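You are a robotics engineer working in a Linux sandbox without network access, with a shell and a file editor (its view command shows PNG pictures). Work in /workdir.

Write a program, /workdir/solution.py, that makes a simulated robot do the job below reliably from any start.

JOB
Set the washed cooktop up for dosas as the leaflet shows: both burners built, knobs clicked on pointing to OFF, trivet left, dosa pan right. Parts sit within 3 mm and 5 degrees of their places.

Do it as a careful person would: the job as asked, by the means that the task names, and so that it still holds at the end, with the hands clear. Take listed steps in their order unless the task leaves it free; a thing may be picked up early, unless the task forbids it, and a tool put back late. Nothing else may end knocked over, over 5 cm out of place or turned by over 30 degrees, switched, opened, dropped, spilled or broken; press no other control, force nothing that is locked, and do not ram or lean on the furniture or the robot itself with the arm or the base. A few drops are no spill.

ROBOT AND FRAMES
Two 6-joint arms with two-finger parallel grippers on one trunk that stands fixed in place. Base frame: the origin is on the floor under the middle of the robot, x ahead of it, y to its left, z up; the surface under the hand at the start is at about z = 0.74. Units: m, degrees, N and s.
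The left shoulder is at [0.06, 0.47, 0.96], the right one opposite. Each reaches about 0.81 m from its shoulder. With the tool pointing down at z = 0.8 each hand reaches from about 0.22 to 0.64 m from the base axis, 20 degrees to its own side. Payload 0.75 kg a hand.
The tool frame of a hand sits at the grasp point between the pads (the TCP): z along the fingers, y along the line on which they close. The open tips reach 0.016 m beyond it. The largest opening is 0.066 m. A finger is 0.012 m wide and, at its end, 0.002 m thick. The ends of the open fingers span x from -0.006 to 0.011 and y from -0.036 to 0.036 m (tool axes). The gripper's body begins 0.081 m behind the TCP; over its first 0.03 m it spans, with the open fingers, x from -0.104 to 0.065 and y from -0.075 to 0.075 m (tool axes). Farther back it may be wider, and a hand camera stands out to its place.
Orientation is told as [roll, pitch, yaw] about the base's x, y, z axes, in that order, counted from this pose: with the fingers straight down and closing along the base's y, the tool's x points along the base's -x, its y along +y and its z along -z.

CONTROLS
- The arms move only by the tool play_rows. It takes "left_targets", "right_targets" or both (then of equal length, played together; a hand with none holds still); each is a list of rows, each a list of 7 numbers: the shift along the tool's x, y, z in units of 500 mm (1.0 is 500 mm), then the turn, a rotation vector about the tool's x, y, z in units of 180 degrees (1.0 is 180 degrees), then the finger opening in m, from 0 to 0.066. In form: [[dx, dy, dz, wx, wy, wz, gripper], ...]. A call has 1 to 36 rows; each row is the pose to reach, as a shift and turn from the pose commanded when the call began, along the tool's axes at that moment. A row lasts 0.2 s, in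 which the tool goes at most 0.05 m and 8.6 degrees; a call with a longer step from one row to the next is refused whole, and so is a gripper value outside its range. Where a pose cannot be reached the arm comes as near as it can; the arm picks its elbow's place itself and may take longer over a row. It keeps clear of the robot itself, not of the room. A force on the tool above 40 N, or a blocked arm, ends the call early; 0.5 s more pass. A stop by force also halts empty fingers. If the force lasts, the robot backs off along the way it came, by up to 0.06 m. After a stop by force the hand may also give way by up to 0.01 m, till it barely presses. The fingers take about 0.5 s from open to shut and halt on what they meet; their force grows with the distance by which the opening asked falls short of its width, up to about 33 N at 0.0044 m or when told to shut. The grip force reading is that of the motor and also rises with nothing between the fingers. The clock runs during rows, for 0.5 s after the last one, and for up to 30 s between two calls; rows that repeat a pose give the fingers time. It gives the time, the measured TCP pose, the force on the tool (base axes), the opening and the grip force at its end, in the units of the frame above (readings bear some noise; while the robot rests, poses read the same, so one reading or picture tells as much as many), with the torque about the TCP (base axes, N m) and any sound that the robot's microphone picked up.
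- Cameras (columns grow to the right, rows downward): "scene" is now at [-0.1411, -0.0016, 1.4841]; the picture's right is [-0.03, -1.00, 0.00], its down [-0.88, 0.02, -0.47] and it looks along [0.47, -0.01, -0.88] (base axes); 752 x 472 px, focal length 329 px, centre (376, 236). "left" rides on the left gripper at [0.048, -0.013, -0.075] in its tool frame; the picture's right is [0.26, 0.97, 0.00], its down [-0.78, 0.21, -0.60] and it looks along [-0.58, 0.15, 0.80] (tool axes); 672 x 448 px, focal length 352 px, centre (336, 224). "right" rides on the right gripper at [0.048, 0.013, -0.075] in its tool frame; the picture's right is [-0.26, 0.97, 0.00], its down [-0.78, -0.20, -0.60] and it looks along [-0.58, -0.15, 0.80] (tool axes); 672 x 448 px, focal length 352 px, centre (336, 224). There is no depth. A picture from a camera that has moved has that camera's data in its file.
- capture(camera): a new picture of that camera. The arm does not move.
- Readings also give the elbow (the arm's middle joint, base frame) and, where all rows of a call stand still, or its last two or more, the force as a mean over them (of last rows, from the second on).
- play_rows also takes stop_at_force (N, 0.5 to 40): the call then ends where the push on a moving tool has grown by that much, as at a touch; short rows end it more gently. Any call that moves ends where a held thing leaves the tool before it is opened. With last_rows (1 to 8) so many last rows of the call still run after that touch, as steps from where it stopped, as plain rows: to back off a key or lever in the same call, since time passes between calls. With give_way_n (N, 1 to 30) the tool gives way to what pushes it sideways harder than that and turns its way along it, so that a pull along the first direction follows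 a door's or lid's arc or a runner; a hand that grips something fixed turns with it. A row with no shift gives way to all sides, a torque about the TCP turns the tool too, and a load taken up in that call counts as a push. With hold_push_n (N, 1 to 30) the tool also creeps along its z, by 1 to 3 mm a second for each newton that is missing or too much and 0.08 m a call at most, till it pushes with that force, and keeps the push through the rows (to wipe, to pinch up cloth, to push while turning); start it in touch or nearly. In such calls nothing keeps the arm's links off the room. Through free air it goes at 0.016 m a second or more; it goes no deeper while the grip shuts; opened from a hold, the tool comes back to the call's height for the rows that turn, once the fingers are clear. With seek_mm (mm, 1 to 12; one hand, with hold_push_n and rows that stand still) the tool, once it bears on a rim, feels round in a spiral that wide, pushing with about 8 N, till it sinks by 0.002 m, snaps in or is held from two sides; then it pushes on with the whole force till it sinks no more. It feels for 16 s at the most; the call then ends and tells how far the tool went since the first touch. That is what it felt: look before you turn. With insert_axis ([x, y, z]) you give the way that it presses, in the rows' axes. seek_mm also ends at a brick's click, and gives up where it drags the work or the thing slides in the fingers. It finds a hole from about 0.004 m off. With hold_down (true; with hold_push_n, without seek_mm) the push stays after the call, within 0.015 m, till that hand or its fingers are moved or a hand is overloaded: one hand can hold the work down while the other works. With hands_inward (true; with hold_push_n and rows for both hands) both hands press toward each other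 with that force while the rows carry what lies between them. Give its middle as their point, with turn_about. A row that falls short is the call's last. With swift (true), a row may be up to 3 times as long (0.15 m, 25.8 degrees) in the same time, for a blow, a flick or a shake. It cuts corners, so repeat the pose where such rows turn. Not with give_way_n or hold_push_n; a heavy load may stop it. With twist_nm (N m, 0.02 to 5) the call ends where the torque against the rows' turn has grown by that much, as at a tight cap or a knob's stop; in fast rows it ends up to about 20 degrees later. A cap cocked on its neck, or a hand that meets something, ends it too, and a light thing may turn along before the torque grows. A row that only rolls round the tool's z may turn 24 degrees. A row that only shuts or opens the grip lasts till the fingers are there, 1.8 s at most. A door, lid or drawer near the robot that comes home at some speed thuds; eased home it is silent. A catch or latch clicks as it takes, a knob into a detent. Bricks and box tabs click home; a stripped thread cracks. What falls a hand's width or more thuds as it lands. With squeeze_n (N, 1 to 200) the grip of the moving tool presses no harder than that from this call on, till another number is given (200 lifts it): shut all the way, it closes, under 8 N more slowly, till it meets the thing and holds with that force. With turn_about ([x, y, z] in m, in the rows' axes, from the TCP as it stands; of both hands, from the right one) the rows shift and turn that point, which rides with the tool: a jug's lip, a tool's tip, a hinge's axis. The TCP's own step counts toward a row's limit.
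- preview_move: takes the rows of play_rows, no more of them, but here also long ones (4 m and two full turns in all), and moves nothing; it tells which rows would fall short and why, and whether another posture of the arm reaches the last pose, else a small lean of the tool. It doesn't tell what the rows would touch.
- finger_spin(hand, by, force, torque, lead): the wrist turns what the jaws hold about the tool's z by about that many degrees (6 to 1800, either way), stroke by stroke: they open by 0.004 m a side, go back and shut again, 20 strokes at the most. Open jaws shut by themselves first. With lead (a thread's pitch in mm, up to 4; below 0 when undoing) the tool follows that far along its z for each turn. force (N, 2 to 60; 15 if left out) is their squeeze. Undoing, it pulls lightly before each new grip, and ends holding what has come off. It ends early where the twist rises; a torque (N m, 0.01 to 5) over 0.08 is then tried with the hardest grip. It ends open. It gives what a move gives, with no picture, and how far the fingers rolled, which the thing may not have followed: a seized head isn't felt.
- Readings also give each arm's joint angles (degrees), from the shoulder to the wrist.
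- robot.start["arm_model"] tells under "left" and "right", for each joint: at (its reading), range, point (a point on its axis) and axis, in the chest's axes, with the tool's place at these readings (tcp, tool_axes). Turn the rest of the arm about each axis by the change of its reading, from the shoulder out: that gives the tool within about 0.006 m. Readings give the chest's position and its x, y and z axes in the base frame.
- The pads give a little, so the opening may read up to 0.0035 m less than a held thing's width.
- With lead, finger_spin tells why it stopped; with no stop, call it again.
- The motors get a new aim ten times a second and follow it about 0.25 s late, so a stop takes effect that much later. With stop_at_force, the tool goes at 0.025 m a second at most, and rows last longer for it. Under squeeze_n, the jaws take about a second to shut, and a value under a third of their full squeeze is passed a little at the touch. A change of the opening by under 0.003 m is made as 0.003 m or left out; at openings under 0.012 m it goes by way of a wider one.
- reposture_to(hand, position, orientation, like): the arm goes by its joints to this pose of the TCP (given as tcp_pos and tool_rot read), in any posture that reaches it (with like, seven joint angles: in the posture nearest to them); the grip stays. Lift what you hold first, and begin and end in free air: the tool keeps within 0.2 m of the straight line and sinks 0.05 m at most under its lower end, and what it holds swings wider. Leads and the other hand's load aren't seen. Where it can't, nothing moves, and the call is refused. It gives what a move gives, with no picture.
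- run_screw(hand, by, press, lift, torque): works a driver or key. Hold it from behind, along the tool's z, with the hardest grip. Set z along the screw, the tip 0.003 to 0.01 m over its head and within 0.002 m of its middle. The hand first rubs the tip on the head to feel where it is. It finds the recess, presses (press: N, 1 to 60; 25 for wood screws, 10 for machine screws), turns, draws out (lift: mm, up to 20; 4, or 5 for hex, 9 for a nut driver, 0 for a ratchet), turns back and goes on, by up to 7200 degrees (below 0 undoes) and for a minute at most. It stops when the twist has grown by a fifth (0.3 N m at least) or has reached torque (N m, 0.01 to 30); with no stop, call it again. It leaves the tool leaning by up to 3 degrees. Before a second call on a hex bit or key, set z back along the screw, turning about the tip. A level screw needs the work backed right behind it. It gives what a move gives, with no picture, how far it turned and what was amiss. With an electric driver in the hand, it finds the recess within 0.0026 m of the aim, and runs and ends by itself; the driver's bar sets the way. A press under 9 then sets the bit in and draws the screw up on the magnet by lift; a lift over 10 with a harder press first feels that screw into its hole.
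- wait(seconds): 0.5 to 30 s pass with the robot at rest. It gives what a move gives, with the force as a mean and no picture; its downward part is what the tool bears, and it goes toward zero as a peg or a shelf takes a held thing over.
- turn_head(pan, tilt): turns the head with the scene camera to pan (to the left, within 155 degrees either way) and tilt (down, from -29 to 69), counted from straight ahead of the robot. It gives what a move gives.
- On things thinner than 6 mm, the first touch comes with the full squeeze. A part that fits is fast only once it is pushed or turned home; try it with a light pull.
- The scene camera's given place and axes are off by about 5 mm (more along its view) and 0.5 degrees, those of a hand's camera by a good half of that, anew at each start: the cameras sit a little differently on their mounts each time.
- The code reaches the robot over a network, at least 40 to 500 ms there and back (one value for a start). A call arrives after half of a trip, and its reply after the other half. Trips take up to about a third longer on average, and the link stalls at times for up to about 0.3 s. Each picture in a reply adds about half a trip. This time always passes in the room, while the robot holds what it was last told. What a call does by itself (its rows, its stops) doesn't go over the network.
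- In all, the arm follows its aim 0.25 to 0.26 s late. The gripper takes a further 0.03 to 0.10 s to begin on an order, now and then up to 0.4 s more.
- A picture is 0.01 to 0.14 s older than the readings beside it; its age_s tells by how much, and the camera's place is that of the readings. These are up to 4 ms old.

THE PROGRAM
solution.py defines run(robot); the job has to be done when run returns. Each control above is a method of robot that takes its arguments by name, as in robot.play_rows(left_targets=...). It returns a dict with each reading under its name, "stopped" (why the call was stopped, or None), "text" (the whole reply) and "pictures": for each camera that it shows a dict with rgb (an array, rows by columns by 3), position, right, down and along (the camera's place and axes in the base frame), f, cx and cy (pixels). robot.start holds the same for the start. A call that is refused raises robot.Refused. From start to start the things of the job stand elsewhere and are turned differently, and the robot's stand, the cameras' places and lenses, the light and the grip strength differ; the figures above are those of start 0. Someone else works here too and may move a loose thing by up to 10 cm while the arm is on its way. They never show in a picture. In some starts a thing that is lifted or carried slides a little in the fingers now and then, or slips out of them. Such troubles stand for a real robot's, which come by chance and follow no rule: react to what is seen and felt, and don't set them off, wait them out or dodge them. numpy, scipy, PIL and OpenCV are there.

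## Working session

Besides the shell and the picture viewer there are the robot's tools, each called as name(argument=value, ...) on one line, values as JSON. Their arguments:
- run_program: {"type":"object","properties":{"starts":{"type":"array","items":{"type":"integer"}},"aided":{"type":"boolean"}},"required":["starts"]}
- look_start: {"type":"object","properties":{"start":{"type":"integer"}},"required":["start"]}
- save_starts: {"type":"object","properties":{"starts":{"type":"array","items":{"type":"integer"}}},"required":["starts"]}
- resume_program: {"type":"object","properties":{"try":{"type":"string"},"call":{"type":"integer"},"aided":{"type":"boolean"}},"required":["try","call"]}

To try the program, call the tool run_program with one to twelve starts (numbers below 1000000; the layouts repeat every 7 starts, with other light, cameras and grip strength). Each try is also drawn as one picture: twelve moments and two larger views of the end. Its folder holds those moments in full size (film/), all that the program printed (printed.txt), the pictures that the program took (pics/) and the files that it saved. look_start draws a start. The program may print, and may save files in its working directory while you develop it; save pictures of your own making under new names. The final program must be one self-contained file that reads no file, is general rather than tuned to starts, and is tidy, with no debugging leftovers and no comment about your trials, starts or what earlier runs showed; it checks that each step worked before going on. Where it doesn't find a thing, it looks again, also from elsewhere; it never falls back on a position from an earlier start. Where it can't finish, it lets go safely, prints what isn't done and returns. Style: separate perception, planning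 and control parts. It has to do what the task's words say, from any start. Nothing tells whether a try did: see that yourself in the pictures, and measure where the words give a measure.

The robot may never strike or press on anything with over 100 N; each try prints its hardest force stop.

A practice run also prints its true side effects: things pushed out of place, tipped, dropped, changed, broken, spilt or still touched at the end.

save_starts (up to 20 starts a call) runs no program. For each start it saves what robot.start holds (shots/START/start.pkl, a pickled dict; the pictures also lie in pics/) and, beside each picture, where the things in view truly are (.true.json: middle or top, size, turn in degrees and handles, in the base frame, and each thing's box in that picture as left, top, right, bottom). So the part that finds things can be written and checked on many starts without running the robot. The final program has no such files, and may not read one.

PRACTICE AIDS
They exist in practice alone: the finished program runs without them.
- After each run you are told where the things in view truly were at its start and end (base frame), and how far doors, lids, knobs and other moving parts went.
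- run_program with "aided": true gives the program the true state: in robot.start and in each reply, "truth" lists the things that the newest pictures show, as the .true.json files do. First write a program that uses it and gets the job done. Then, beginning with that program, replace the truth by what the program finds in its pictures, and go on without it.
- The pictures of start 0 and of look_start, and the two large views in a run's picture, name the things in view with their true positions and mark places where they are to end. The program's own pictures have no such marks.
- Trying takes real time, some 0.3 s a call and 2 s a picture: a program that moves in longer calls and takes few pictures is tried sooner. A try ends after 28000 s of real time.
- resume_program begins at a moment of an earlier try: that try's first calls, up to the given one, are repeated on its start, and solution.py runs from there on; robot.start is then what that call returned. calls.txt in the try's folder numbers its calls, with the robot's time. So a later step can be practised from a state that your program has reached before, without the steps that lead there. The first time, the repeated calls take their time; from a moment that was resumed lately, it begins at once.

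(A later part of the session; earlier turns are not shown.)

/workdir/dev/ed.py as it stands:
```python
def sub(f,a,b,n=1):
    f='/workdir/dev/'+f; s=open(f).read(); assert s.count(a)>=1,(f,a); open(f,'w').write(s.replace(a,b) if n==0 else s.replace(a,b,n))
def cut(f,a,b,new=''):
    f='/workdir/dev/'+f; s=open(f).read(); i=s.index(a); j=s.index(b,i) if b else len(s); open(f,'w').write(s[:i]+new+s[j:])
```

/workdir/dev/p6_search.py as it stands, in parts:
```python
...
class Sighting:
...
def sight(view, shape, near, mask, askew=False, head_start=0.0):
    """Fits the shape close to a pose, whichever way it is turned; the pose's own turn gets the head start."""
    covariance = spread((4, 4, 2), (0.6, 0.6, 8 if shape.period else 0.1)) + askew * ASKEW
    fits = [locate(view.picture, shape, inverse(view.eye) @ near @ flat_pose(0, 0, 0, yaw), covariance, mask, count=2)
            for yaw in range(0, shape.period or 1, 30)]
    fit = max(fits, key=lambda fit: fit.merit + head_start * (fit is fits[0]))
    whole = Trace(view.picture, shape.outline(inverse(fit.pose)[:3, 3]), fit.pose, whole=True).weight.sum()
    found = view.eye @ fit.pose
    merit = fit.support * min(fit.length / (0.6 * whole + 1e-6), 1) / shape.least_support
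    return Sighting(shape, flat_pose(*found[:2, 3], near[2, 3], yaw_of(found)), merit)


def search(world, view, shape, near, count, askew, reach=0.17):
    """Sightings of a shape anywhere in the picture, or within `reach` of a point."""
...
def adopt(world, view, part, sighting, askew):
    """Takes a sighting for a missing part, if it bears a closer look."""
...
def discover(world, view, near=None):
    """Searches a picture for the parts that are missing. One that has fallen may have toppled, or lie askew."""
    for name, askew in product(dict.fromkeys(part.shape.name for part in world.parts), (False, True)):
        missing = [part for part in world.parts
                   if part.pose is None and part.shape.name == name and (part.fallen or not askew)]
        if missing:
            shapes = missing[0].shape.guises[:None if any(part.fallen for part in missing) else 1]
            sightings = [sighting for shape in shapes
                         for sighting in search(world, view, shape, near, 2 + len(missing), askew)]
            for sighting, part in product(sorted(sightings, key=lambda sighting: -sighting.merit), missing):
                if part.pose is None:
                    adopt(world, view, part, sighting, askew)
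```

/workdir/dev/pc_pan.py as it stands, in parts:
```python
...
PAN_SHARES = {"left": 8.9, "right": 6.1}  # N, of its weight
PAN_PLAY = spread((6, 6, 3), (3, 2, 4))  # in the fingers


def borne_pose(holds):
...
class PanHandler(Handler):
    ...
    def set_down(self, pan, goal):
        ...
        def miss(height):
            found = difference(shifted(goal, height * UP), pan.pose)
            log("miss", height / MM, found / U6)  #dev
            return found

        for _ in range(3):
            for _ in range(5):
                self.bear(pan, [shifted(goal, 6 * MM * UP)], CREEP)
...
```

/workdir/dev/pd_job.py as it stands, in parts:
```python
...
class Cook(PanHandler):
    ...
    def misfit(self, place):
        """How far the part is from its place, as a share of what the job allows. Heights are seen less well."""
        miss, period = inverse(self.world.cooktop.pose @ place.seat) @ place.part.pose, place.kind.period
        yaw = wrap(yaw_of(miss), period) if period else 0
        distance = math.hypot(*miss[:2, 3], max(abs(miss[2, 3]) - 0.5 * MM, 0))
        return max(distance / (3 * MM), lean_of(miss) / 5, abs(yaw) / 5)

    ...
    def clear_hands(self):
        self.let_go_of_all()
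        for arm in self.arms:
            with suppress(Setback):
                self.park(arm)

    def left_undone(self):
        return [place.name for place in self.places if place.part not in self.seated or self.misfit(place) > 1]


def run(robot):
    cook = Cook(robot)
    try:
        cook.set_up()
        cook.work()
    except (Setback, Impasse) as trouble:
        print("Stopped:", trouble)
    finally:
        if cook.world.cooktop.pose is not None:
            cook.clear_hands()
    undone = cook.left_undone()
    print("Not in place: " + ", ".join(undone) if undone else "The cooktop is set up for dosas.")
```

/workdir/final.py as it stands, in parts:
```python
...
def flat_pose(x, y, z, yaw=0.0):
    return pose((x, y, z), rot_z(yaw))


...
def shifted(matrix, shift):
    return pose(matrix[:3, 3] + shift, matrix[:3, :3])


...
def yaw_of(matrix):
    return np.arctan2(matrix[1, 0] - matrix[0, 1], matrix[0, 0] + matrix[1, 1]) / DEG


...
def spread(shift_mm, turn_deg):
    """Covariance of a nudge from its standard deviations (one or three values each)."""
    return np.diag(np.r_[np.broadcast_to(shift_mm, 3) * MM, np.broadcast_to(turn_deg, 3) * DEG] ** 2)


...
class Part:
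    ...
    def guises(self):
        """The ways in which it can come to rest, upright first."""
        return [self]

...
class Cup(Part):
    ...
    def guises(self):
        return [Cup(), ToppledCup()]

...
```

```bash
cd /workdir/dev; python3 - <<'E'
from ed import *
sub('p6_search.py','''    return Sighting(shape, flat_pose(*found[:2, 3], near[2, 3], yaw_of(found)), merit)''','''    return Sighting(shape, found if askew else flat_pose(*found[:2, 3], near[2, 3], yaw_of(found)), merit)''')
cut('p6_search.py','    for name, askew in product(',None,'''    for name in dict.fromkeys(part.shape.name for part in world.parts if part.pose is None):
        missing = [part for part in world.parts if part.pose is None and part.shape.name == name]
        missing.sort(key=lambda part: not part.fallen)
        askew = missing[0].fallen
        sightings = [sighting for shape in missing[0].shape.guises[:None if askew else 1]
                     for sighting in search(world, view, shape, near, 2 + len(missing), askew)]
        for sighting, part in product(sorted(sightings, key=lambda sighting: -sighting.merit), missing):
            if part.pose is None:
                adopt(world, view, part, sighting, askew)
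''')
E
sed -n 45,120p p6_search.py
```

```text
    return best


def sight(view, shape, near, mask, askew=False, head_start=0.0):
    """Fits the shape close to a pose, whichever way it is turned; the pose's own turn gets the head start."""
    covariance = spread((4, 4, 2), (0.6, 0.6, 8 if shape.period else 0.1)) + askew * ASKEW
    fits = [locate(view.picture, shape, inverse(view.eye) @ near @ flat_pose(0, 0, 0, yaw), covariance, mask, count=2)
            for yaw in range(0, shape.period or 1, 30)]
    fit = max(fits, key=lambda fit: fit.merit + head_start * (fit is fits[0]))
    whole = Trace(view.picture, shape.outline(inverse(fit.pose)[:3, 3]), fit.pose, whole=True).weight.sum()
    found = view.eye @ fit.pose
    merit = fit.support * min(fit.length / (0.6 * whole + 1e-6), 1) / shape.least_support
    return Sighting(shape, found if askew else flat_pose(*found[:2, 3], near[2, 3], yaw_of(found)), merit)


def search(world, view, shape, near, count, askew, reach=0.17):
    """Sightings of a shape anywhere in the picture, or within `reach` of a point."""
    tiles = block(np.arange(*TABLE_X, TILE), np.arange(*TABLE_Y, TILE), (0,)) + [TILE / 2, TILE / 2, 0]
    if near is not None:
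        tiles = tiles[np.hypot(*(tiles - near)[:, :2].T) < reach + TILE / 2]
    levels = {height: world.hidden(view, height + shape.height, lambda thing: thing is world.cooktop)
              for height in (world.table_height, world.cooktop.pose[2, 3])}
    peaks = [(*scan_tile(world, view, shape, tile + height * UP, mask), mask)
             for tile in tiles for height, mask in levels.items()
             if norm(tile + height * UP - view.eye[:3, 3]) < 14 * shape.radius + 0.6]
    tried, sightings = [], []
    for score, where, mask in sorted(peaks, key=lambda peak: -peak[0]):
        if score < 0.2 or len(tried) == count or taken(world, shape, where, askew):
            continue
        if all(norm((where - other)[:3, 3]) > 0.015 for other in tried):
            found = sight(view, shape, where, mask, askew)
            tried.append(found.pose)
            log("  sighting", shape.name, found.pose[:3, 3] / MM, score, found.merit)  #dev
            rivals = {type(part.shape): part.shape for part in world.parts
                      if 0.7 < part.shape.radius / shape.radius < 1.4 and type(part.shape) is not type(shape)}
            if found.merit >= view.camera.least_merit and all(
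                    sight(view, rival, found.pose, mask).merit < found.merit for rival in rivals.values()):
                sightings.append(found)
    return sightings


def taken(world, shape, where, askew):
    """Whether a known part already lies there. One that lies askew may do so on a larger one."""
    return any(norm((part.pose - where)[:2, 3]) < 0.55 * (part.shape.radius + shape.radius)
               and (part.shape.name == shape.name or abs(part.pose[2, 3] - where[2, 3]) < 0.004)
               and not (askew and part.shape.radius > 1.5 * shape.radius)
               for part in world.parts if part.pose is not None and part.holder is None)


def adopt(world, view, part, sighting, askew):
    """Takes a sighting for a missing part, if it bears a closer look."""
    if not taken(world, sighting.shape, sighting.pose, askew):
        part.shape = sighting.shape
        world.put(part, sighting.pose, leeway(part.shape, (8, 8, 1.5), 0.4, 4) + askew * ASKEW)
        if not world.observe(view, part):
            part.pose = None
        else: log("found", type(part.shape).__name__, part.pose[:3, 3] / MM, yaw_of(part.pose), lean_of(part.pose), sighting.merit, askew)  #dev


def discover(world, view, near=None):
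    """Searches a picture for the parts that are missing. One that has fallen may have toppled, or lie askew."""
    for name in dict.fromkeys(part.shape.name for part in world.parts if part.pose is None):
        missing = [part for part in world.parts if part.pose is None and part.shape.name == name]
        missing.sort(key=lambda part: not part.fallen)
        askew = missing[0].fallen
        sightings = [sighting for shape in missing[0].shape.guises[:None if askew else 1]
                     for sighting in search(world, view, shape, near, 2 + len(missing), askew)]
        for sighting, part in product(sorted(sightings, key=lambda sighting: -sighting.merit), missing):
            if part.pose is None:
                adopt(world, view, part, sighting, askew)
```

```bash
cd /workdir; cat tmp/bias.py; python3 tmp/bias.py 064 066 072 2>&1 | tail -40
```

```text
import re,sys,glob,numpy as np
np.set_printoptions(suppress=True,linewidth=220,precision=1,sign=' ')
R={}
for run in sys.argv[1:]:
  for d in sorted(glob.glob('/workdir/runs/'+run+'*')):
    cur=None
    for l in open(d+'/log.txt'):
        if '=====' in l:
            w=l.split('===== ')[1]; m=re.match(r'(left|right) (.*?) (left|right) (adjust)? ?tilt (\S+) (\S+)',w); cur=dict(side=m[1],kind=m[2],hand=m[3],adj=bool(m[4]),tilt=float(m[6]),stop='-148' in w)
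        m=re.search(r'TRUTH (hover|down|left) \w+ \[(.*?)\].*est-true \[(.*?)\]',l)
        if m and cur: cur[m[1]]=(np.array(m[2].split(),float),np.array(m[3].split(),float))
        if m and cur and m[1]=='left' and 'down' in cur and not cur['stop']:
            st=int(d.split('start')[1])%7; cx,cy=(635,0) if st in (2,4) else (585,-50)
            g=np.array([cx-(165.7 if cur['kind']=='knob' else 0),cy+(135 if cur['side']=='left' else -135)])
            h=g-np.array([60.,470 if cur['hand']=='left' else -470]); h/=np.hypot(*h); A=np.array([h,[-h[1],h[0]]])
            R.setdefault((cur['kind'],cur['hand'],cur['adj']),[]).append(np.r_[int(d.split('start')[1]),cur['tilt'],A@(cur['down'][1]-cur['left'][1])[:2],(cur['down'][1]-cur['left'][1])[2],A@(cur['left'][0]-cur['down'][0])[:2],A@(cur['left'][0][:2]-g)]); cur=None
for k in sorted(R):
    a=np.array(R[k]); print(k,len(a),'tilt',a[:,1].mean().round(),'| est bias along,aside,z',a[:,2:5].mean(0),'sd',a[:,2:5].std(0),'| release',a[:,5:7].mean(0),'sd',a[:,5:7].std(0),'| final',a[:,7:].mean(0),'sd',a[:,7:].std(0))
('burner crown', 'left', False) 24 tilt 26.0 | est bias along,aside,z [-0.1 -0.5 -1.8] sd [ 0.7  0.4  0.7] | release [ 0.1 -0.1] sd [ 0.8  0.2] | final [ 0.2 -0.1] sd [ 0.6  0.4]
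('burner crown', 'right', False) 24 tilt 23.0 | est bias along,aside,z [-0.3  0.1 -1.7] sd [ 0.3  0.5  0.5] | release [-0.2 -0.1] sd [ 0.5  0.5] | final [ 0.3 -0.3] sd [ 0.6  0.5]
('burner cup', 'left', False) 24 tilt 26.0 | est bias along,aside,z [-0.2  0.2 -1.2] sd [ 0.7  0.6  0.4] | release [-0.4  0. ] sd [ 0.6  0.3] | final [ 0.2  0. ] sd [ 0.3  0.3]
('burner cup', 'right', False) 24 tilt 19.0 | est bias along,aside,z [ 0.   0.3 -1.1] sd [ 0.7  0.7  0.5] | release [-0.3  0.1] sd [ 0.5  0.3] | final [ 0.2 -0.2] sd [ 0.4  0.3]
('drip tray', 'left', False) 24 tilt 34.0 | est bias along,aside,z [-6.5  0.2 -5.5] sd [ 1.9  1.7  2.5] | release [ 0.9 -0.1] sd [ 1.9  2.6] | final [ 1.1 -0.2] sd [ 1.9  1.7]
('drip tray', 'right', False) 24 tilt 28.0 | est bias along,aside,z [-4.3  0.8 -4.4] sd [ 1.9  2.9  3. ] | release [ 1.1  0.3] sd [ 1.1  2.1] | final [ 0.5 -0.4] sd [ 1.7  1.5]
('knob', 'left', False) 23 tilt 6.0 | est bias along,aside,z [ 0.1  0.1 -1.5] sd [ 0.6  0.9  0.6] | release [ 0.  0.] sd [ 0.  0.] | final [-0.2 -0.2] sd [ 0.  0.]
('knob', 'right', False) 23 tilt 6.0 | est bias along,aside,z [ 0.   0.2 -1.6] sd [ 1.1  1.   0.7] | release [-0. -0.] sd [ 0.1  0.2] | final [-0.2  0.2] sd [ 0.  0.]
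('knob', 'right', True) 6 tilt 0.0 | est bias along,aside,z [-0.   0.  -2.1] sd [ 0.6  0.3  0.3] | release [ 0.  0.] sd [ 0.  0.] | final [-0.2  0.2] sd [ 0.  0.]
('pan support', 'left', False) 23 tilt 27.0 | est bias along,aside,z [-1.7 -0.4 -0.7] sd [ 0.5  0.6  0.6] | release [ 0. -0.] sd [ 0.2  0.3] | final [ 1.5 -0. ] sd [ 0.8  0.7]
('pan support', 'left', True) 7 tilt 29.0 | est bias along,aside,z [-1.1  0.1 -0.5] sd [ 0.3  0.5  0.9] | release [ 0.  0.] sd [ 0.  0.] | final [ 0.4 -0.6] sd [ 0.7  0.9]
('pan support', 'right', False) 23 tilt 9.0 | est bias along,aside,z [-0.9 -0.7 -0.7] sd [ 0.8  0.9  1.3] | release [-0.  0.] sd [ 0.5  0.4] | final [ 0.5  0.4] sd [ 0.9  1. ]
('pan support', 'right', True) 9 tilt 7.0 | est bias along,aside,z [-0.5  0.3 -1.6] sd [ 0.9  0.5  1.5] | release [-0. -0.] sd [ 0.4  0.2] | final [-0.  -0.5] sd [ 1.2  0.4]
('trivet', 'left', False) 23 tilt 24.0 | est bias along,aside,z [-0.9  0.  -0.5] sd [ 0.6  0.9  0.6] | release [ 0.2  0.1] sd [ 0.4  0.3] | final [ 0.9  0.4] sd [ 0.9  1. ]
('trivet', 'left', True) 2 tilt 24.0 | est bias along,aside,z [-2.2  1.1 -1.4] sd [ 0.7  0.1  1. ] | release [ 0.  0.] sd [ 0.  0.] | final [ 2. -1.] sd [ 0.  0.]
```

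```bash
cd /workdir; cat > tmp/esterr.py <<'E'
"estimated against true misfit, cooktop axes"
import re,sys,glob,numpy as np
np.set_printoptions(suppress=True,linewidth=220,precision=2,sign=' ')
R={}
for run in sys.argv[1:]:
  for d in sorted(glob.glob('/workdir/runs/'+run+'*')):
    L=open(d+'/log.txt').read().split('\n'); st=int(d.split('start')[1]); cx,cy=(635,0) if st%7 in (2,4) else (585,-50)
    for a,b in zip(L,L[1:]):
        m=re.search(r'MISFIT (left|right) (.*?) \[(.*?)\]',a); t=re.search(r'TRUTH left \w+ \[(.*?)\]',b)
        if m and t:
            yaw=np.radians({'pan support':45,'trivet':-90,'dosa pan':-65}.get(m[2],0)); e=np.array(m[3].split(),float)
            e=np.array([[np.cos(yaw),-np.sin(yaw)],[np.sin(yaw),np.cos(yaw)]])@e[:2]
            tr=np.array(t[1].split(),float)[:2]-[cx-165.7*(m[2]=='knob'),cy+(135 if m[1]=='left' else -135)]
            under=m[2]=='drip tray' and 'support' in L[L.index(a)-3]+L[L.index(a)-4]+L[L.index(a)-2]
            R.setdefault((m[2]+(' under' if under else ''),m[1]),[]).append(np.r_[e-tr,tr,st])
for k in sorted(R):
    a=np.array(R[k]); print(k,len(a),'est-true mean',a[:,:2].mean(0),'sd',a[:,:2].std(0),'max %.1f'%np.hypot(*a[:,:2].T).max(),'| true mean',a[:,2:4].mean(0),'sd',a[:,2:4].std(0))
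E
python3 tmp/esterr.py 064 066 072; grep -h "miss \|TRUTH \(by\|rest\|left Pan\|weight\)\|MISFIT.*dosa" runs/072_start41/log.txt | cut -c1-170 | tail -75
```

```text
('burner crown', 'left') 24 est-true mean [ 0.46  0.11] sd [ 0.48  0.3 ] max 1.5 | true mean [ 0.12 -0.25] sd [ 0.6   0.43]
('burner crown', 'right') 24 est-true mean [ 0.42  0.2 ] sd [ 0.35  0.35] max 1.5 | true mean [ 0.46 -0.12] sd [ 0.58  0.53]
('burner cup', 'left') 24 est-true mean [-0.12 -0.16] sd [ 0.37  0.29] max 1.0 | true mean [ 0.17 -0.08] sd [ 0.37  0.28]
('burner cup', 'right') 24 est-true mean [-0.21 -0.16] sd [ 0.33  0.28] max 0.9 | true mean [ 0.25 -0.04] sd [ 0.43  0.2 ]
('dosa pan', 'right') 30 est-true mean [ 0.19 -0.02] sd [ 0.36  0.27] max 0.8 | true mean [ 1.37  0.13] sd [ 1.28  0.96]
('drip tray', 'left') 49 est-true mean [ 0.27  0.2 ] sd [ 0.28  0.37] max 1.1 | true mean [ 0.69 -0.65] sd [ 1.54  1.33]
('drip tray', 'right') 45 est-true mean [ 0.25  0.31] sd [ 0.32  0.39] max 1.2 | true mean [ 0.84 -0.18] sd [ 1.44  1.18]
('drip tray under', 'left') 30 est-true mean [ 0.3   0.23] sd [ 0.35  0.38] max 1.3 | true mean [ 0.7  -0.13] sd [ 0.69  0.62]
('drip tray under', 'right') 32 est-true mean [ 0.41 -0.01] sd [ 0.32  0.45] max 1.6 | true mean [ 0.12  0.19] sd [ 0.96  1.26]
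('knob', 'left') 23 est-true mean [-0.2 -0.3] sd [ 0.23  0.18] max 0.7 | true mean [-0.3  0. ] sd [ 0.  0.]
('knob', 'right') 29 est-true mean [-0.23 -0.16] sd [ 0.25  0.35] max 0.7 | true mean [-0.3  0. ] sd [ 0.  0.]
('pan support', 'left') 30 est-true mean [-0.01  0.11] sd [ 0.36  0.26] max 0.9 | true mean [ 0.93 -0.83] sd [ 1.03  0.58]
('pan support', 'right') 32 est-true mean [ 0.02  0.3 ] sd [ 0.31  0.24] max 0.9 | true mean [ 0.22  0.31] sd [ 1.02  0.98]
('trivet', 'left') 48 est-true mean [-0.18 -0.04] sd [ 0.3   0.27] max 0.7 | true mean [ 0.98 -0.19] sd [ 0.72  1.07]
[443 1200s] TRUTH weight Pan [ 296. -160.  861.] z [ 711. 1011.] yaw -84 tilt 79 | est-true [1.72 0.65 1.13] dyaw 6.43 lean 78.6
[444 1207s] TRUTH by hands Pan [ 294. -162. 1012.] z [ 877. 1147.] yaw -78 tilt 65 | est-true [1.16 1.61 2.26] dyaw 2.88 lean 62.6
[445 1207s] TRUTH by left Pan [ 294. -162. 1012.] z [ 877. 1147.] yaw -78 tilt 65 | est-true [-0.18  1.91  2.06] dyaw 3.66 lean 64.9
[447 1221s] TRUTH by hands Pan [ 591. -185.  905.] z [882. 929.] yaw -67 tilt 3 | est-true [-3.39  2.16  4.82] dyaw 0.451 lean 1.04
[448 1221s] TRUTH by left Pan [ 591. -185.  905.] z [882. 929.] yaw -67 tilt 3 | est-true [-3.93  2.54  3.5 ] dyaw 0.489 lean 2.57
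[449 1221s] TRUTH by scene Pan [ 591. -185.  905.] z [882. 929.] yaw -67 tilt 3 | est-true [-3.31  1.04  3.02] dyaw 0.381 lean 2.53
[450 1225s] TRUTH by hands Pan [ 589. -183.  882.] z [866. 899.] yaw -66 tilt 1 | est-true [-3.47  0.33  3.31] dyaw 0.292 lean 0.634
[451 1225s] TRUTH by left Pan [ 589. -184.  883.] z [866. 899.] yaw -66 tilt 1 | est-true [-3.56  1.42  2.15] dyaw 0.259 lean 0.629
[452 1225s] TRUTH by scene Pan [ 589. -184.  883.] z [866. 899.] yaw -66 tilt 1 | est-true [-3.45  1.07  2.05] dyaw 0.186 lean 0.652
[452 1225s] miss 6 [-0.55  2.06 -1.11 -0.2  -0.66 -0.86]
[453 1229s] TRUTH by hands Pan [ 590. -186.  887.] z [871. 902.] yaw -67 tilt 1 | est-true [-3.16  1.16  3.03] dyaw 0.868 lean 1.09
[454 1229s] TRUTH by left Pan [ 590. -185.  887.] z [871. 902.] yaw -67 tilt 1 | est-true [-3.37  0.44  2.42] dyaw 1.06 lean 0.972
[455 1229s] TRUTH by scene Pan [ 590. -185.  887.] z [871. 902.] yaw -67 tilt 1 | est-true [-3.32  0.31  2.36] dyaw 1.01 lean 0.938
[455 1229s] miss 6 [ 1.2   2.26  3.19 -0.55  0.76 -1.04]
[456 1232s] TRUTH by hands Pan [ 587. -184.  881.] z [864. 899.] yaw -66 tilt 1 | est-true [-3.78  0.97  2.52] dyaw 1.03 lean 0.8
[457 1232s] TRUTH by left Pan [ 587. -184.  882.] z [864. 899.] yaw -66 tilt 1 | est-true [-3.82  0.78  2.06] dyaw 0.956 lean 0.887
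[458 1232s] TRUTH by scene Pan [ 587. -184.  882.] z [864. 899.] yaw -66 tilt 1 | est-true [-3.64  0.65  1.97] dyaw 0.894 lean 0.974
[458 1232s] miss 6 [-1.11  0.11 -2.19  0.74 -0.61 -0.15]
[459 1236s] TRUTH by hands Pan [ 589. -185.  879.] z [866. 892.] yaw -66 tilt 0 | est-true [-2.89  0.69  2.74] dyaw 0.493 lean 0.563
[460 1236s] TRUTH by left Pan [ 589. -185.  879.] z [866. 892.] yaw -66 tilt 0 | est-true [-3.01  0.7   2.45] dyaw 0.722 lean 0.367
[461 1236s] TRUTH by scene Pan [ 589. -185.  879.] z [866. 892.] yaw -66 tilt 0 | est-true [-3.03  0.84  2.34] dyaw 0.626 lean 0.373
[461 1236s] miss 0 [ 0.52  2.    1.18  0.13  0.3  -0.42]
[461 1236s] miss 0 [ 0.52  2.    1.18  0.13  0.3  -0.42]
[462 1239s] TRUTH by hands Pan [ 587. -186.  883.] z [869. 897.] yaw -66 tilt 0 | est-true [-3.34  0.58  2.68] dyaw 0.95 lean 0.289
[463 1239s] TRUTH by left Pan [ 587. -186.  883.] z [869. 897.] yaw -66 tilt 0 | est-true [-3.44  0.59  2.71] dyaw 0.969 lean 0.299
[464 1239s] TRUTH by scene Pan [ 587. -186.  883.] z [869. 897.] yaw -66 tilt 0 | est-true [-3.27  0.49  2.6 ] dyaw 0.884 lean 0.326
[464 1239s] miss 6 [ 0.83 -0.58 -0.57  0.25  0.12 -0.16]
[465 1243s] TRUTH by hands Pan [ 588. -185.  879.] z [866. 892.] yaw -66 tilt 0 | est-true [-3.05  0.24  2.6 ] dyaw 1.02 lean 0.528
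[466 1243s] TRUTH by left Pan [ 588. -186.  879.] z [865. 892.] yaw -66 tilt 0 | est-true [-3.09  1.23  2.58] dyaw 1.14 lean 0.365
[467 1243s] TRUTH by scene Pan [ 588. -186.  879.] z [866. 892.] yaw -66 tilt 0 | est-true [-3.05  1.24  2.47] dyaw 1.04 lean 0.363
[467 1243s] miss 0 [ 0.64  0.82  1.3   0.14  0.29 -0.01]
[467 1243s] miss 0 [ 0.64  0.82  1.3   0.14  0.29 -0.01]
[469 1248s] TRUTH weight Pan [ 588. -185.  879.] z [866. 892.] yaw -66 tilt 0 | est-true [-3.44  0.45  2.03] dyaw 0.954 lean 0.369
[470 1248s] TRUTH rest Pan [ 588. -185.  879.] z [866. 892.] yaw -66 tilt 0 | est-true [-3.44  0.45  2.03] dyaw 0.954 lean 0.369
[476 1271s] MISFIT right dosa pan [1.5  2.61 0.54] lean 0.445 yaw -0.708
[476 1271s] TRUTH left Pan [ 588. -185.  879.] z [866. 892.] yaw -66 tilt 0 | est-true [-1.35 -0.18  1.29] dyaw 0.32 lean 0.489
[489 1308s] TRUTH by hands Pan [ 589. -186.  879.] z [866. 892.] yaw -66 tilt 0 | est-true [-2.49  0.76  1.14] dyaw 0.355 lean 0.364
[490 1308s] TRUTH by left Pan [ 589. -186.  879.] z [866. 892.] yaw -66 tilt 0 | est-true [-1.98  0.09  1.29] dyaw 0.55 lean 0.351
[491 1308s] TRUTH by scene Pan [ 589. -186.  879.] z [866. 892.] yaw -66 tilt 0 | est-true [-2.13  0.08  1.24] dyaw 0.496 lean 0.386
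[493 1312s] TRUTH weight Pan [ 589. -186.  879.] z [865. 893.] yaw -66 tilt 0 | est-true [-2.49  0.37  1.92] dyaw 0.582 lean 0.557
[494 1315s] TRUTH by hands Pan [ 588. -187.  890.] z [873. 907.] yaw -66 tilt 1 | est-true [-1.75  0.66  1.16] dyaw 0.872 lean 1.31
[495 1315s] TRUTH by left Pan [ 588. -187.  890.] z [873. 907.] yaw -66 tilt 1 | est-true [-1.71  0.6   1.31] dyaw 0.904 lean 1.11
[496 1315s] TRUTH by scene Pan [ 588. -187.  890.] z [873. 907.] yaw -66 tilt 1 | est-true [-1.87  0.73  1.26] dyaw 0.876 lean 1.1
[497 1319s] TRUTH by hands Pan [ 585. -186.  881.] z [864. 899.] yaw -65 tilt 2 | est-true [-1.95  0.62  2.02] dyaw 0.388 lean 1.24
[498 1319s] TRUTH by left Pan [ 585. -186.  881.] z [864. 899.] yaw -65 tilt 1 | est-true [-2.07  0.49  2.12] dyaw 0.39 lean 1.16
[499 1319s] TRUTH by scene Pan [ 585. -186.  881.] z [864. 899.] yaw -65 tilt 1 | est-true [-1.95  0.39  2.09] dyaw 0.35 lean 1.22
[499 1319s] miss 6 [-0.08 -0.72 -2.67  0.32 -1.18  0.15]
[500 1322s] TRUTH by hands Pan [ 587. -186.  879.] z [865. 893.] yaw -65 tilt 0 | est-true [-2.18  0.33  2.07] dyaw 0.0969 lean 0.38
[501 1322s] TRUTH by left Pan [ 587. -186.  879.] z [865. 893.] yaw -65 tilt 0 | est-true [-2.16  0.34  2.07] dyaw 0.24 lean 0.173
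[502 1322s] TRUTH by scene Pan [ 587. -186.  879.] z [865. 893.] yaw -65 tilt 0 | est-true [-2.18  0.39  2.01] dyaw 0.175 lean 0.21
[502 1322s] miss 0 [ 0.38  0.84  1.25  0.18  0.1  -0.03]
[502 1322s] miss 0 [ 0.38  0.84  1.25  0.18  0.1  -0.03]
[504 1327s] TRUTH weight Pan [ 587. -186.  879.] z [866. 892.] yaw -65 tilt 0 | est-true [-2.3   0.46  1.44] dyaw 0.0212 lean 0.233
[505 1327s] TRUTH rest Pan [ 587. -186.  879.] z [866. 892.] yaw -65 tilt 0 | est-true [-2.3   0.46  1.44] dyaw 0.0212 lean 0.233
[511 1351s] MISFIT right dosa pan [1.77 1.66 0.41] lean 0.46 yaw -0.447
[511 1351s] TRUTH left Pan [ 587. -186.  879.] z [866. 892.] yaw -65 tilt 0 | est-true [-1.12 -0.    1.2 ] dyaw -0.421 lean 0.508
```

```bash
cd /workdir; cat > tmp/panbias.py <<'E'
import re,sys,glob,numpy as np
np.set_printoptions(suppress=True,linewidth=220,precision=1,sign=' ')
yaw=np.radians(-65); A=np.array([[np.cos(yaw),-np.sin(yaw)],[np.sin(yaw),np.cos(yaw)]]); D=[];B=[]
for run in sys.argv[1:]:
  for d in sorted(glob.glob('/workdir/runs/'+run+'*')):
    h=z=None; out=[]; first=True
    for l in open(d+'/log.txt'):
        m=re.search(r'\] miss (\d) \[(.*?)\]',l)
        if m:
            v=np.array(m[2].split(),float); e=A@v[:2]
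            if m[1]=='6': h=e; hv=v; out.append('h')
            else:
                if h is not None: D.append(np.r_[e-h,hv[2:5]]); out.append('d%s'%(e-h)); h=None
                z=e
        m=re.search(r'MISFIT right dosa pan \[(.*?)\]',l)
        if m and z is not None:
            e=A@np.array(m[1].split(),float)[:2]; out.append('top%s-%s'%(e,z)); B.append(np.r_[e-z,first]); z=None; first=False
    print(d[-7:],*out)
D=np.array(D);B=np.array(B); print('drop',D.mean(0),D.std(0),'\n',np.corrcoef(D.T)[:2].round(2)); print('top-inhand first',B[B[:,2]==1].mean(0),B[B[:,2]==1].std(0),'adj',B[B[:,2]==0].mean(0),B[B[:,2]==0].std(0))
E
python3 tmp/panbias.py 064 066 072
```

```text
start20 h h d[-0.1  0.4] top[ 1.2 -0.7]-[ 0.5 -0.6]
start21
start22 h h h h d[ 0.3 -0.5] top[ 1.7  1.1]-[ 0.6 -0.3]
start23 h d[ 0.6 -0.1] h d[ 0.5  1.4] top[ 3.8 -0.5]-[ 1.5 -0.4] h d[ 0.8  0.1] top[ 1.8 -1.2]-[ 1.2 -0.5]
start24 h h h d[ 0.8 -0.2] top[ 2.9  0.6]-[ 1.5  0.3] h d[-0.3 -0.7] top[ 1.  -0.8]-[ 0.4 -0.1]
start25 h d[-0.1  0.8] top[ 0.3  0.6]-[-0.2  1.2]
start26 h h h h h d[-1.   0.8] h h h d[-0.5  0.8] top[ 1.2  0.9]-[ 0.2  0.9]
start27 h h d[ 0.5  0.2] top[ 2.1  0.1]-[ 1.  -0.5]
start20 h d[-0.3 -0.7] h h h h d[ 1.3  0.1] top[ 3.7  0. ]-[ 1.5  0.2] h d[ 2.4  1.2] h d[ 0.6 -0.2] top[ 0.7 -1. ]-[ 0.1 -1.1]
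start21 h d[ 0.8  0.3] h h h h d[ 0.6  0.2] top[ 1.9 -0.2]-[ 1.1  0.2]
start30 h h d[ 0.4  0.4] top[ 0.8  0.6]-[-0.3 -0.3]
start31 h h h h h d[ 0.3  0.2] top[ 0.1  1.8]-[ 0.5  0.7]
start32 h d[ 1.2 -0.9] top[ 0.3 -1.4]-[ 1.5  0.1]
start33 h h h h h d[ 1.2  1.2] top[ 4.1 -0.4]-[ 1.2 -0.7] h h d[ 0.7  0.4] top[ 0.8 -0.3]-[ 0.6 -0.2]
start35 h d[ 0.5  0.8] top[ 0.6  0.3]-[ 0.7  0.3]
start36 h h d[ 0.7  0.2] top[ 2.   1.9]-[ 1.3  0.6] h h d[ 1.1 -0.5] h h d[ 0.1  0.2] top[ 0.6 -0.7]-[-0.3  0.1]
start37 h h h d[ 0.8  0.2] top[ 0.5  0.9]-[ 0.9  0.3]
start38 h h d[ 1.5  0.3] h h d[ 0.9 -0.5] top[ 1.   1.8]-[ 1.3  0.3]
start39 h h h d[ 1.3  0.2] top[ 1.6 -0.6]-[ 1.1 -0.1]
start40 h d[ 0.5 -0.9] top[-0.5  1.3]-[ 0.1 -0. ]
start41 h h h d[ 2.4 -0.7] h d[ 1.2  0.8] top[ 3.  -0.3]-[ 1.  -0.2] h d[ 1.6  0.2] top[ 2.3 -0.9]-[ 0.9  0. ]
start42 h h h h h d[-1.2  0.3] top[ 0.7  0.3]-[ 0.3  0.3]
start43 h d[ 1.7 -0.4] top[ 3.2  0.9]-[ 1.4 -0.5] h h d[ 0.6  0.2] top[ 1.6 -0. ]-[ 1.4  0.6]
start44 h h h h h d[-0.7  0.1] top[ 1.8 -0.9]-[ 0.1 -0.6]
drop [ 0.6  0.1 -0.2  0.  -0.1] [ 0.8  0.6  1.4  0.4  0.5] 
 [[ 1.  -0.1 -0.3  0.3 -0.2]
 [-0.1  1.   0.1  0.   0.4]]
top-inhand first [ 0.8  0.3  1. ] [ 1.   0.8  0. ] adj [ 0.6 -0.5  0. ] [ 0.4  0.4  0. ]
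```

```bash
cd /workdir/dev; python3 - <<'E'
from ed import *
sub('pc_pan.py','''PAN_PLAY = spread((6, 6, 3), (3, 2, 4))  # in the fingers
''','''PAN_PLAY = spread((6, 6, 3), (3, 2, 4))  # in the fingers
LANDING_DRIFT = np.array([1.1 * MM, 0, 0])  # it comes to rest this much farther away than it seems to hover
''')
sub('pc_pan.py','''            return found

        for _ in range(3):''','''            return found

        goal = shifted(goal, -LANDING_DRIFT)
        for _ in range(3):''')
sub('pd_job.py','''    except (Setback, Impasse) as trouble:
        print("Stopped:", trouble)
    finally:
        if cook.world.cooktop.pose is not None:
            cook.clear_hands()
''','''    except Exception as trouble:
        print("Stopped:", trouble)
        import traceback; log(traceback.format_exc())  #dev
    if cook.world.cooktop.pose is not None:
        cook.clear_hands()
''')
sub('pd_job.py','''or self.misfit(place) > 1]''','''or self.misfit(place) > 1]''')
E
python3 -c "import pd_job"
```

```text
(no output)
```

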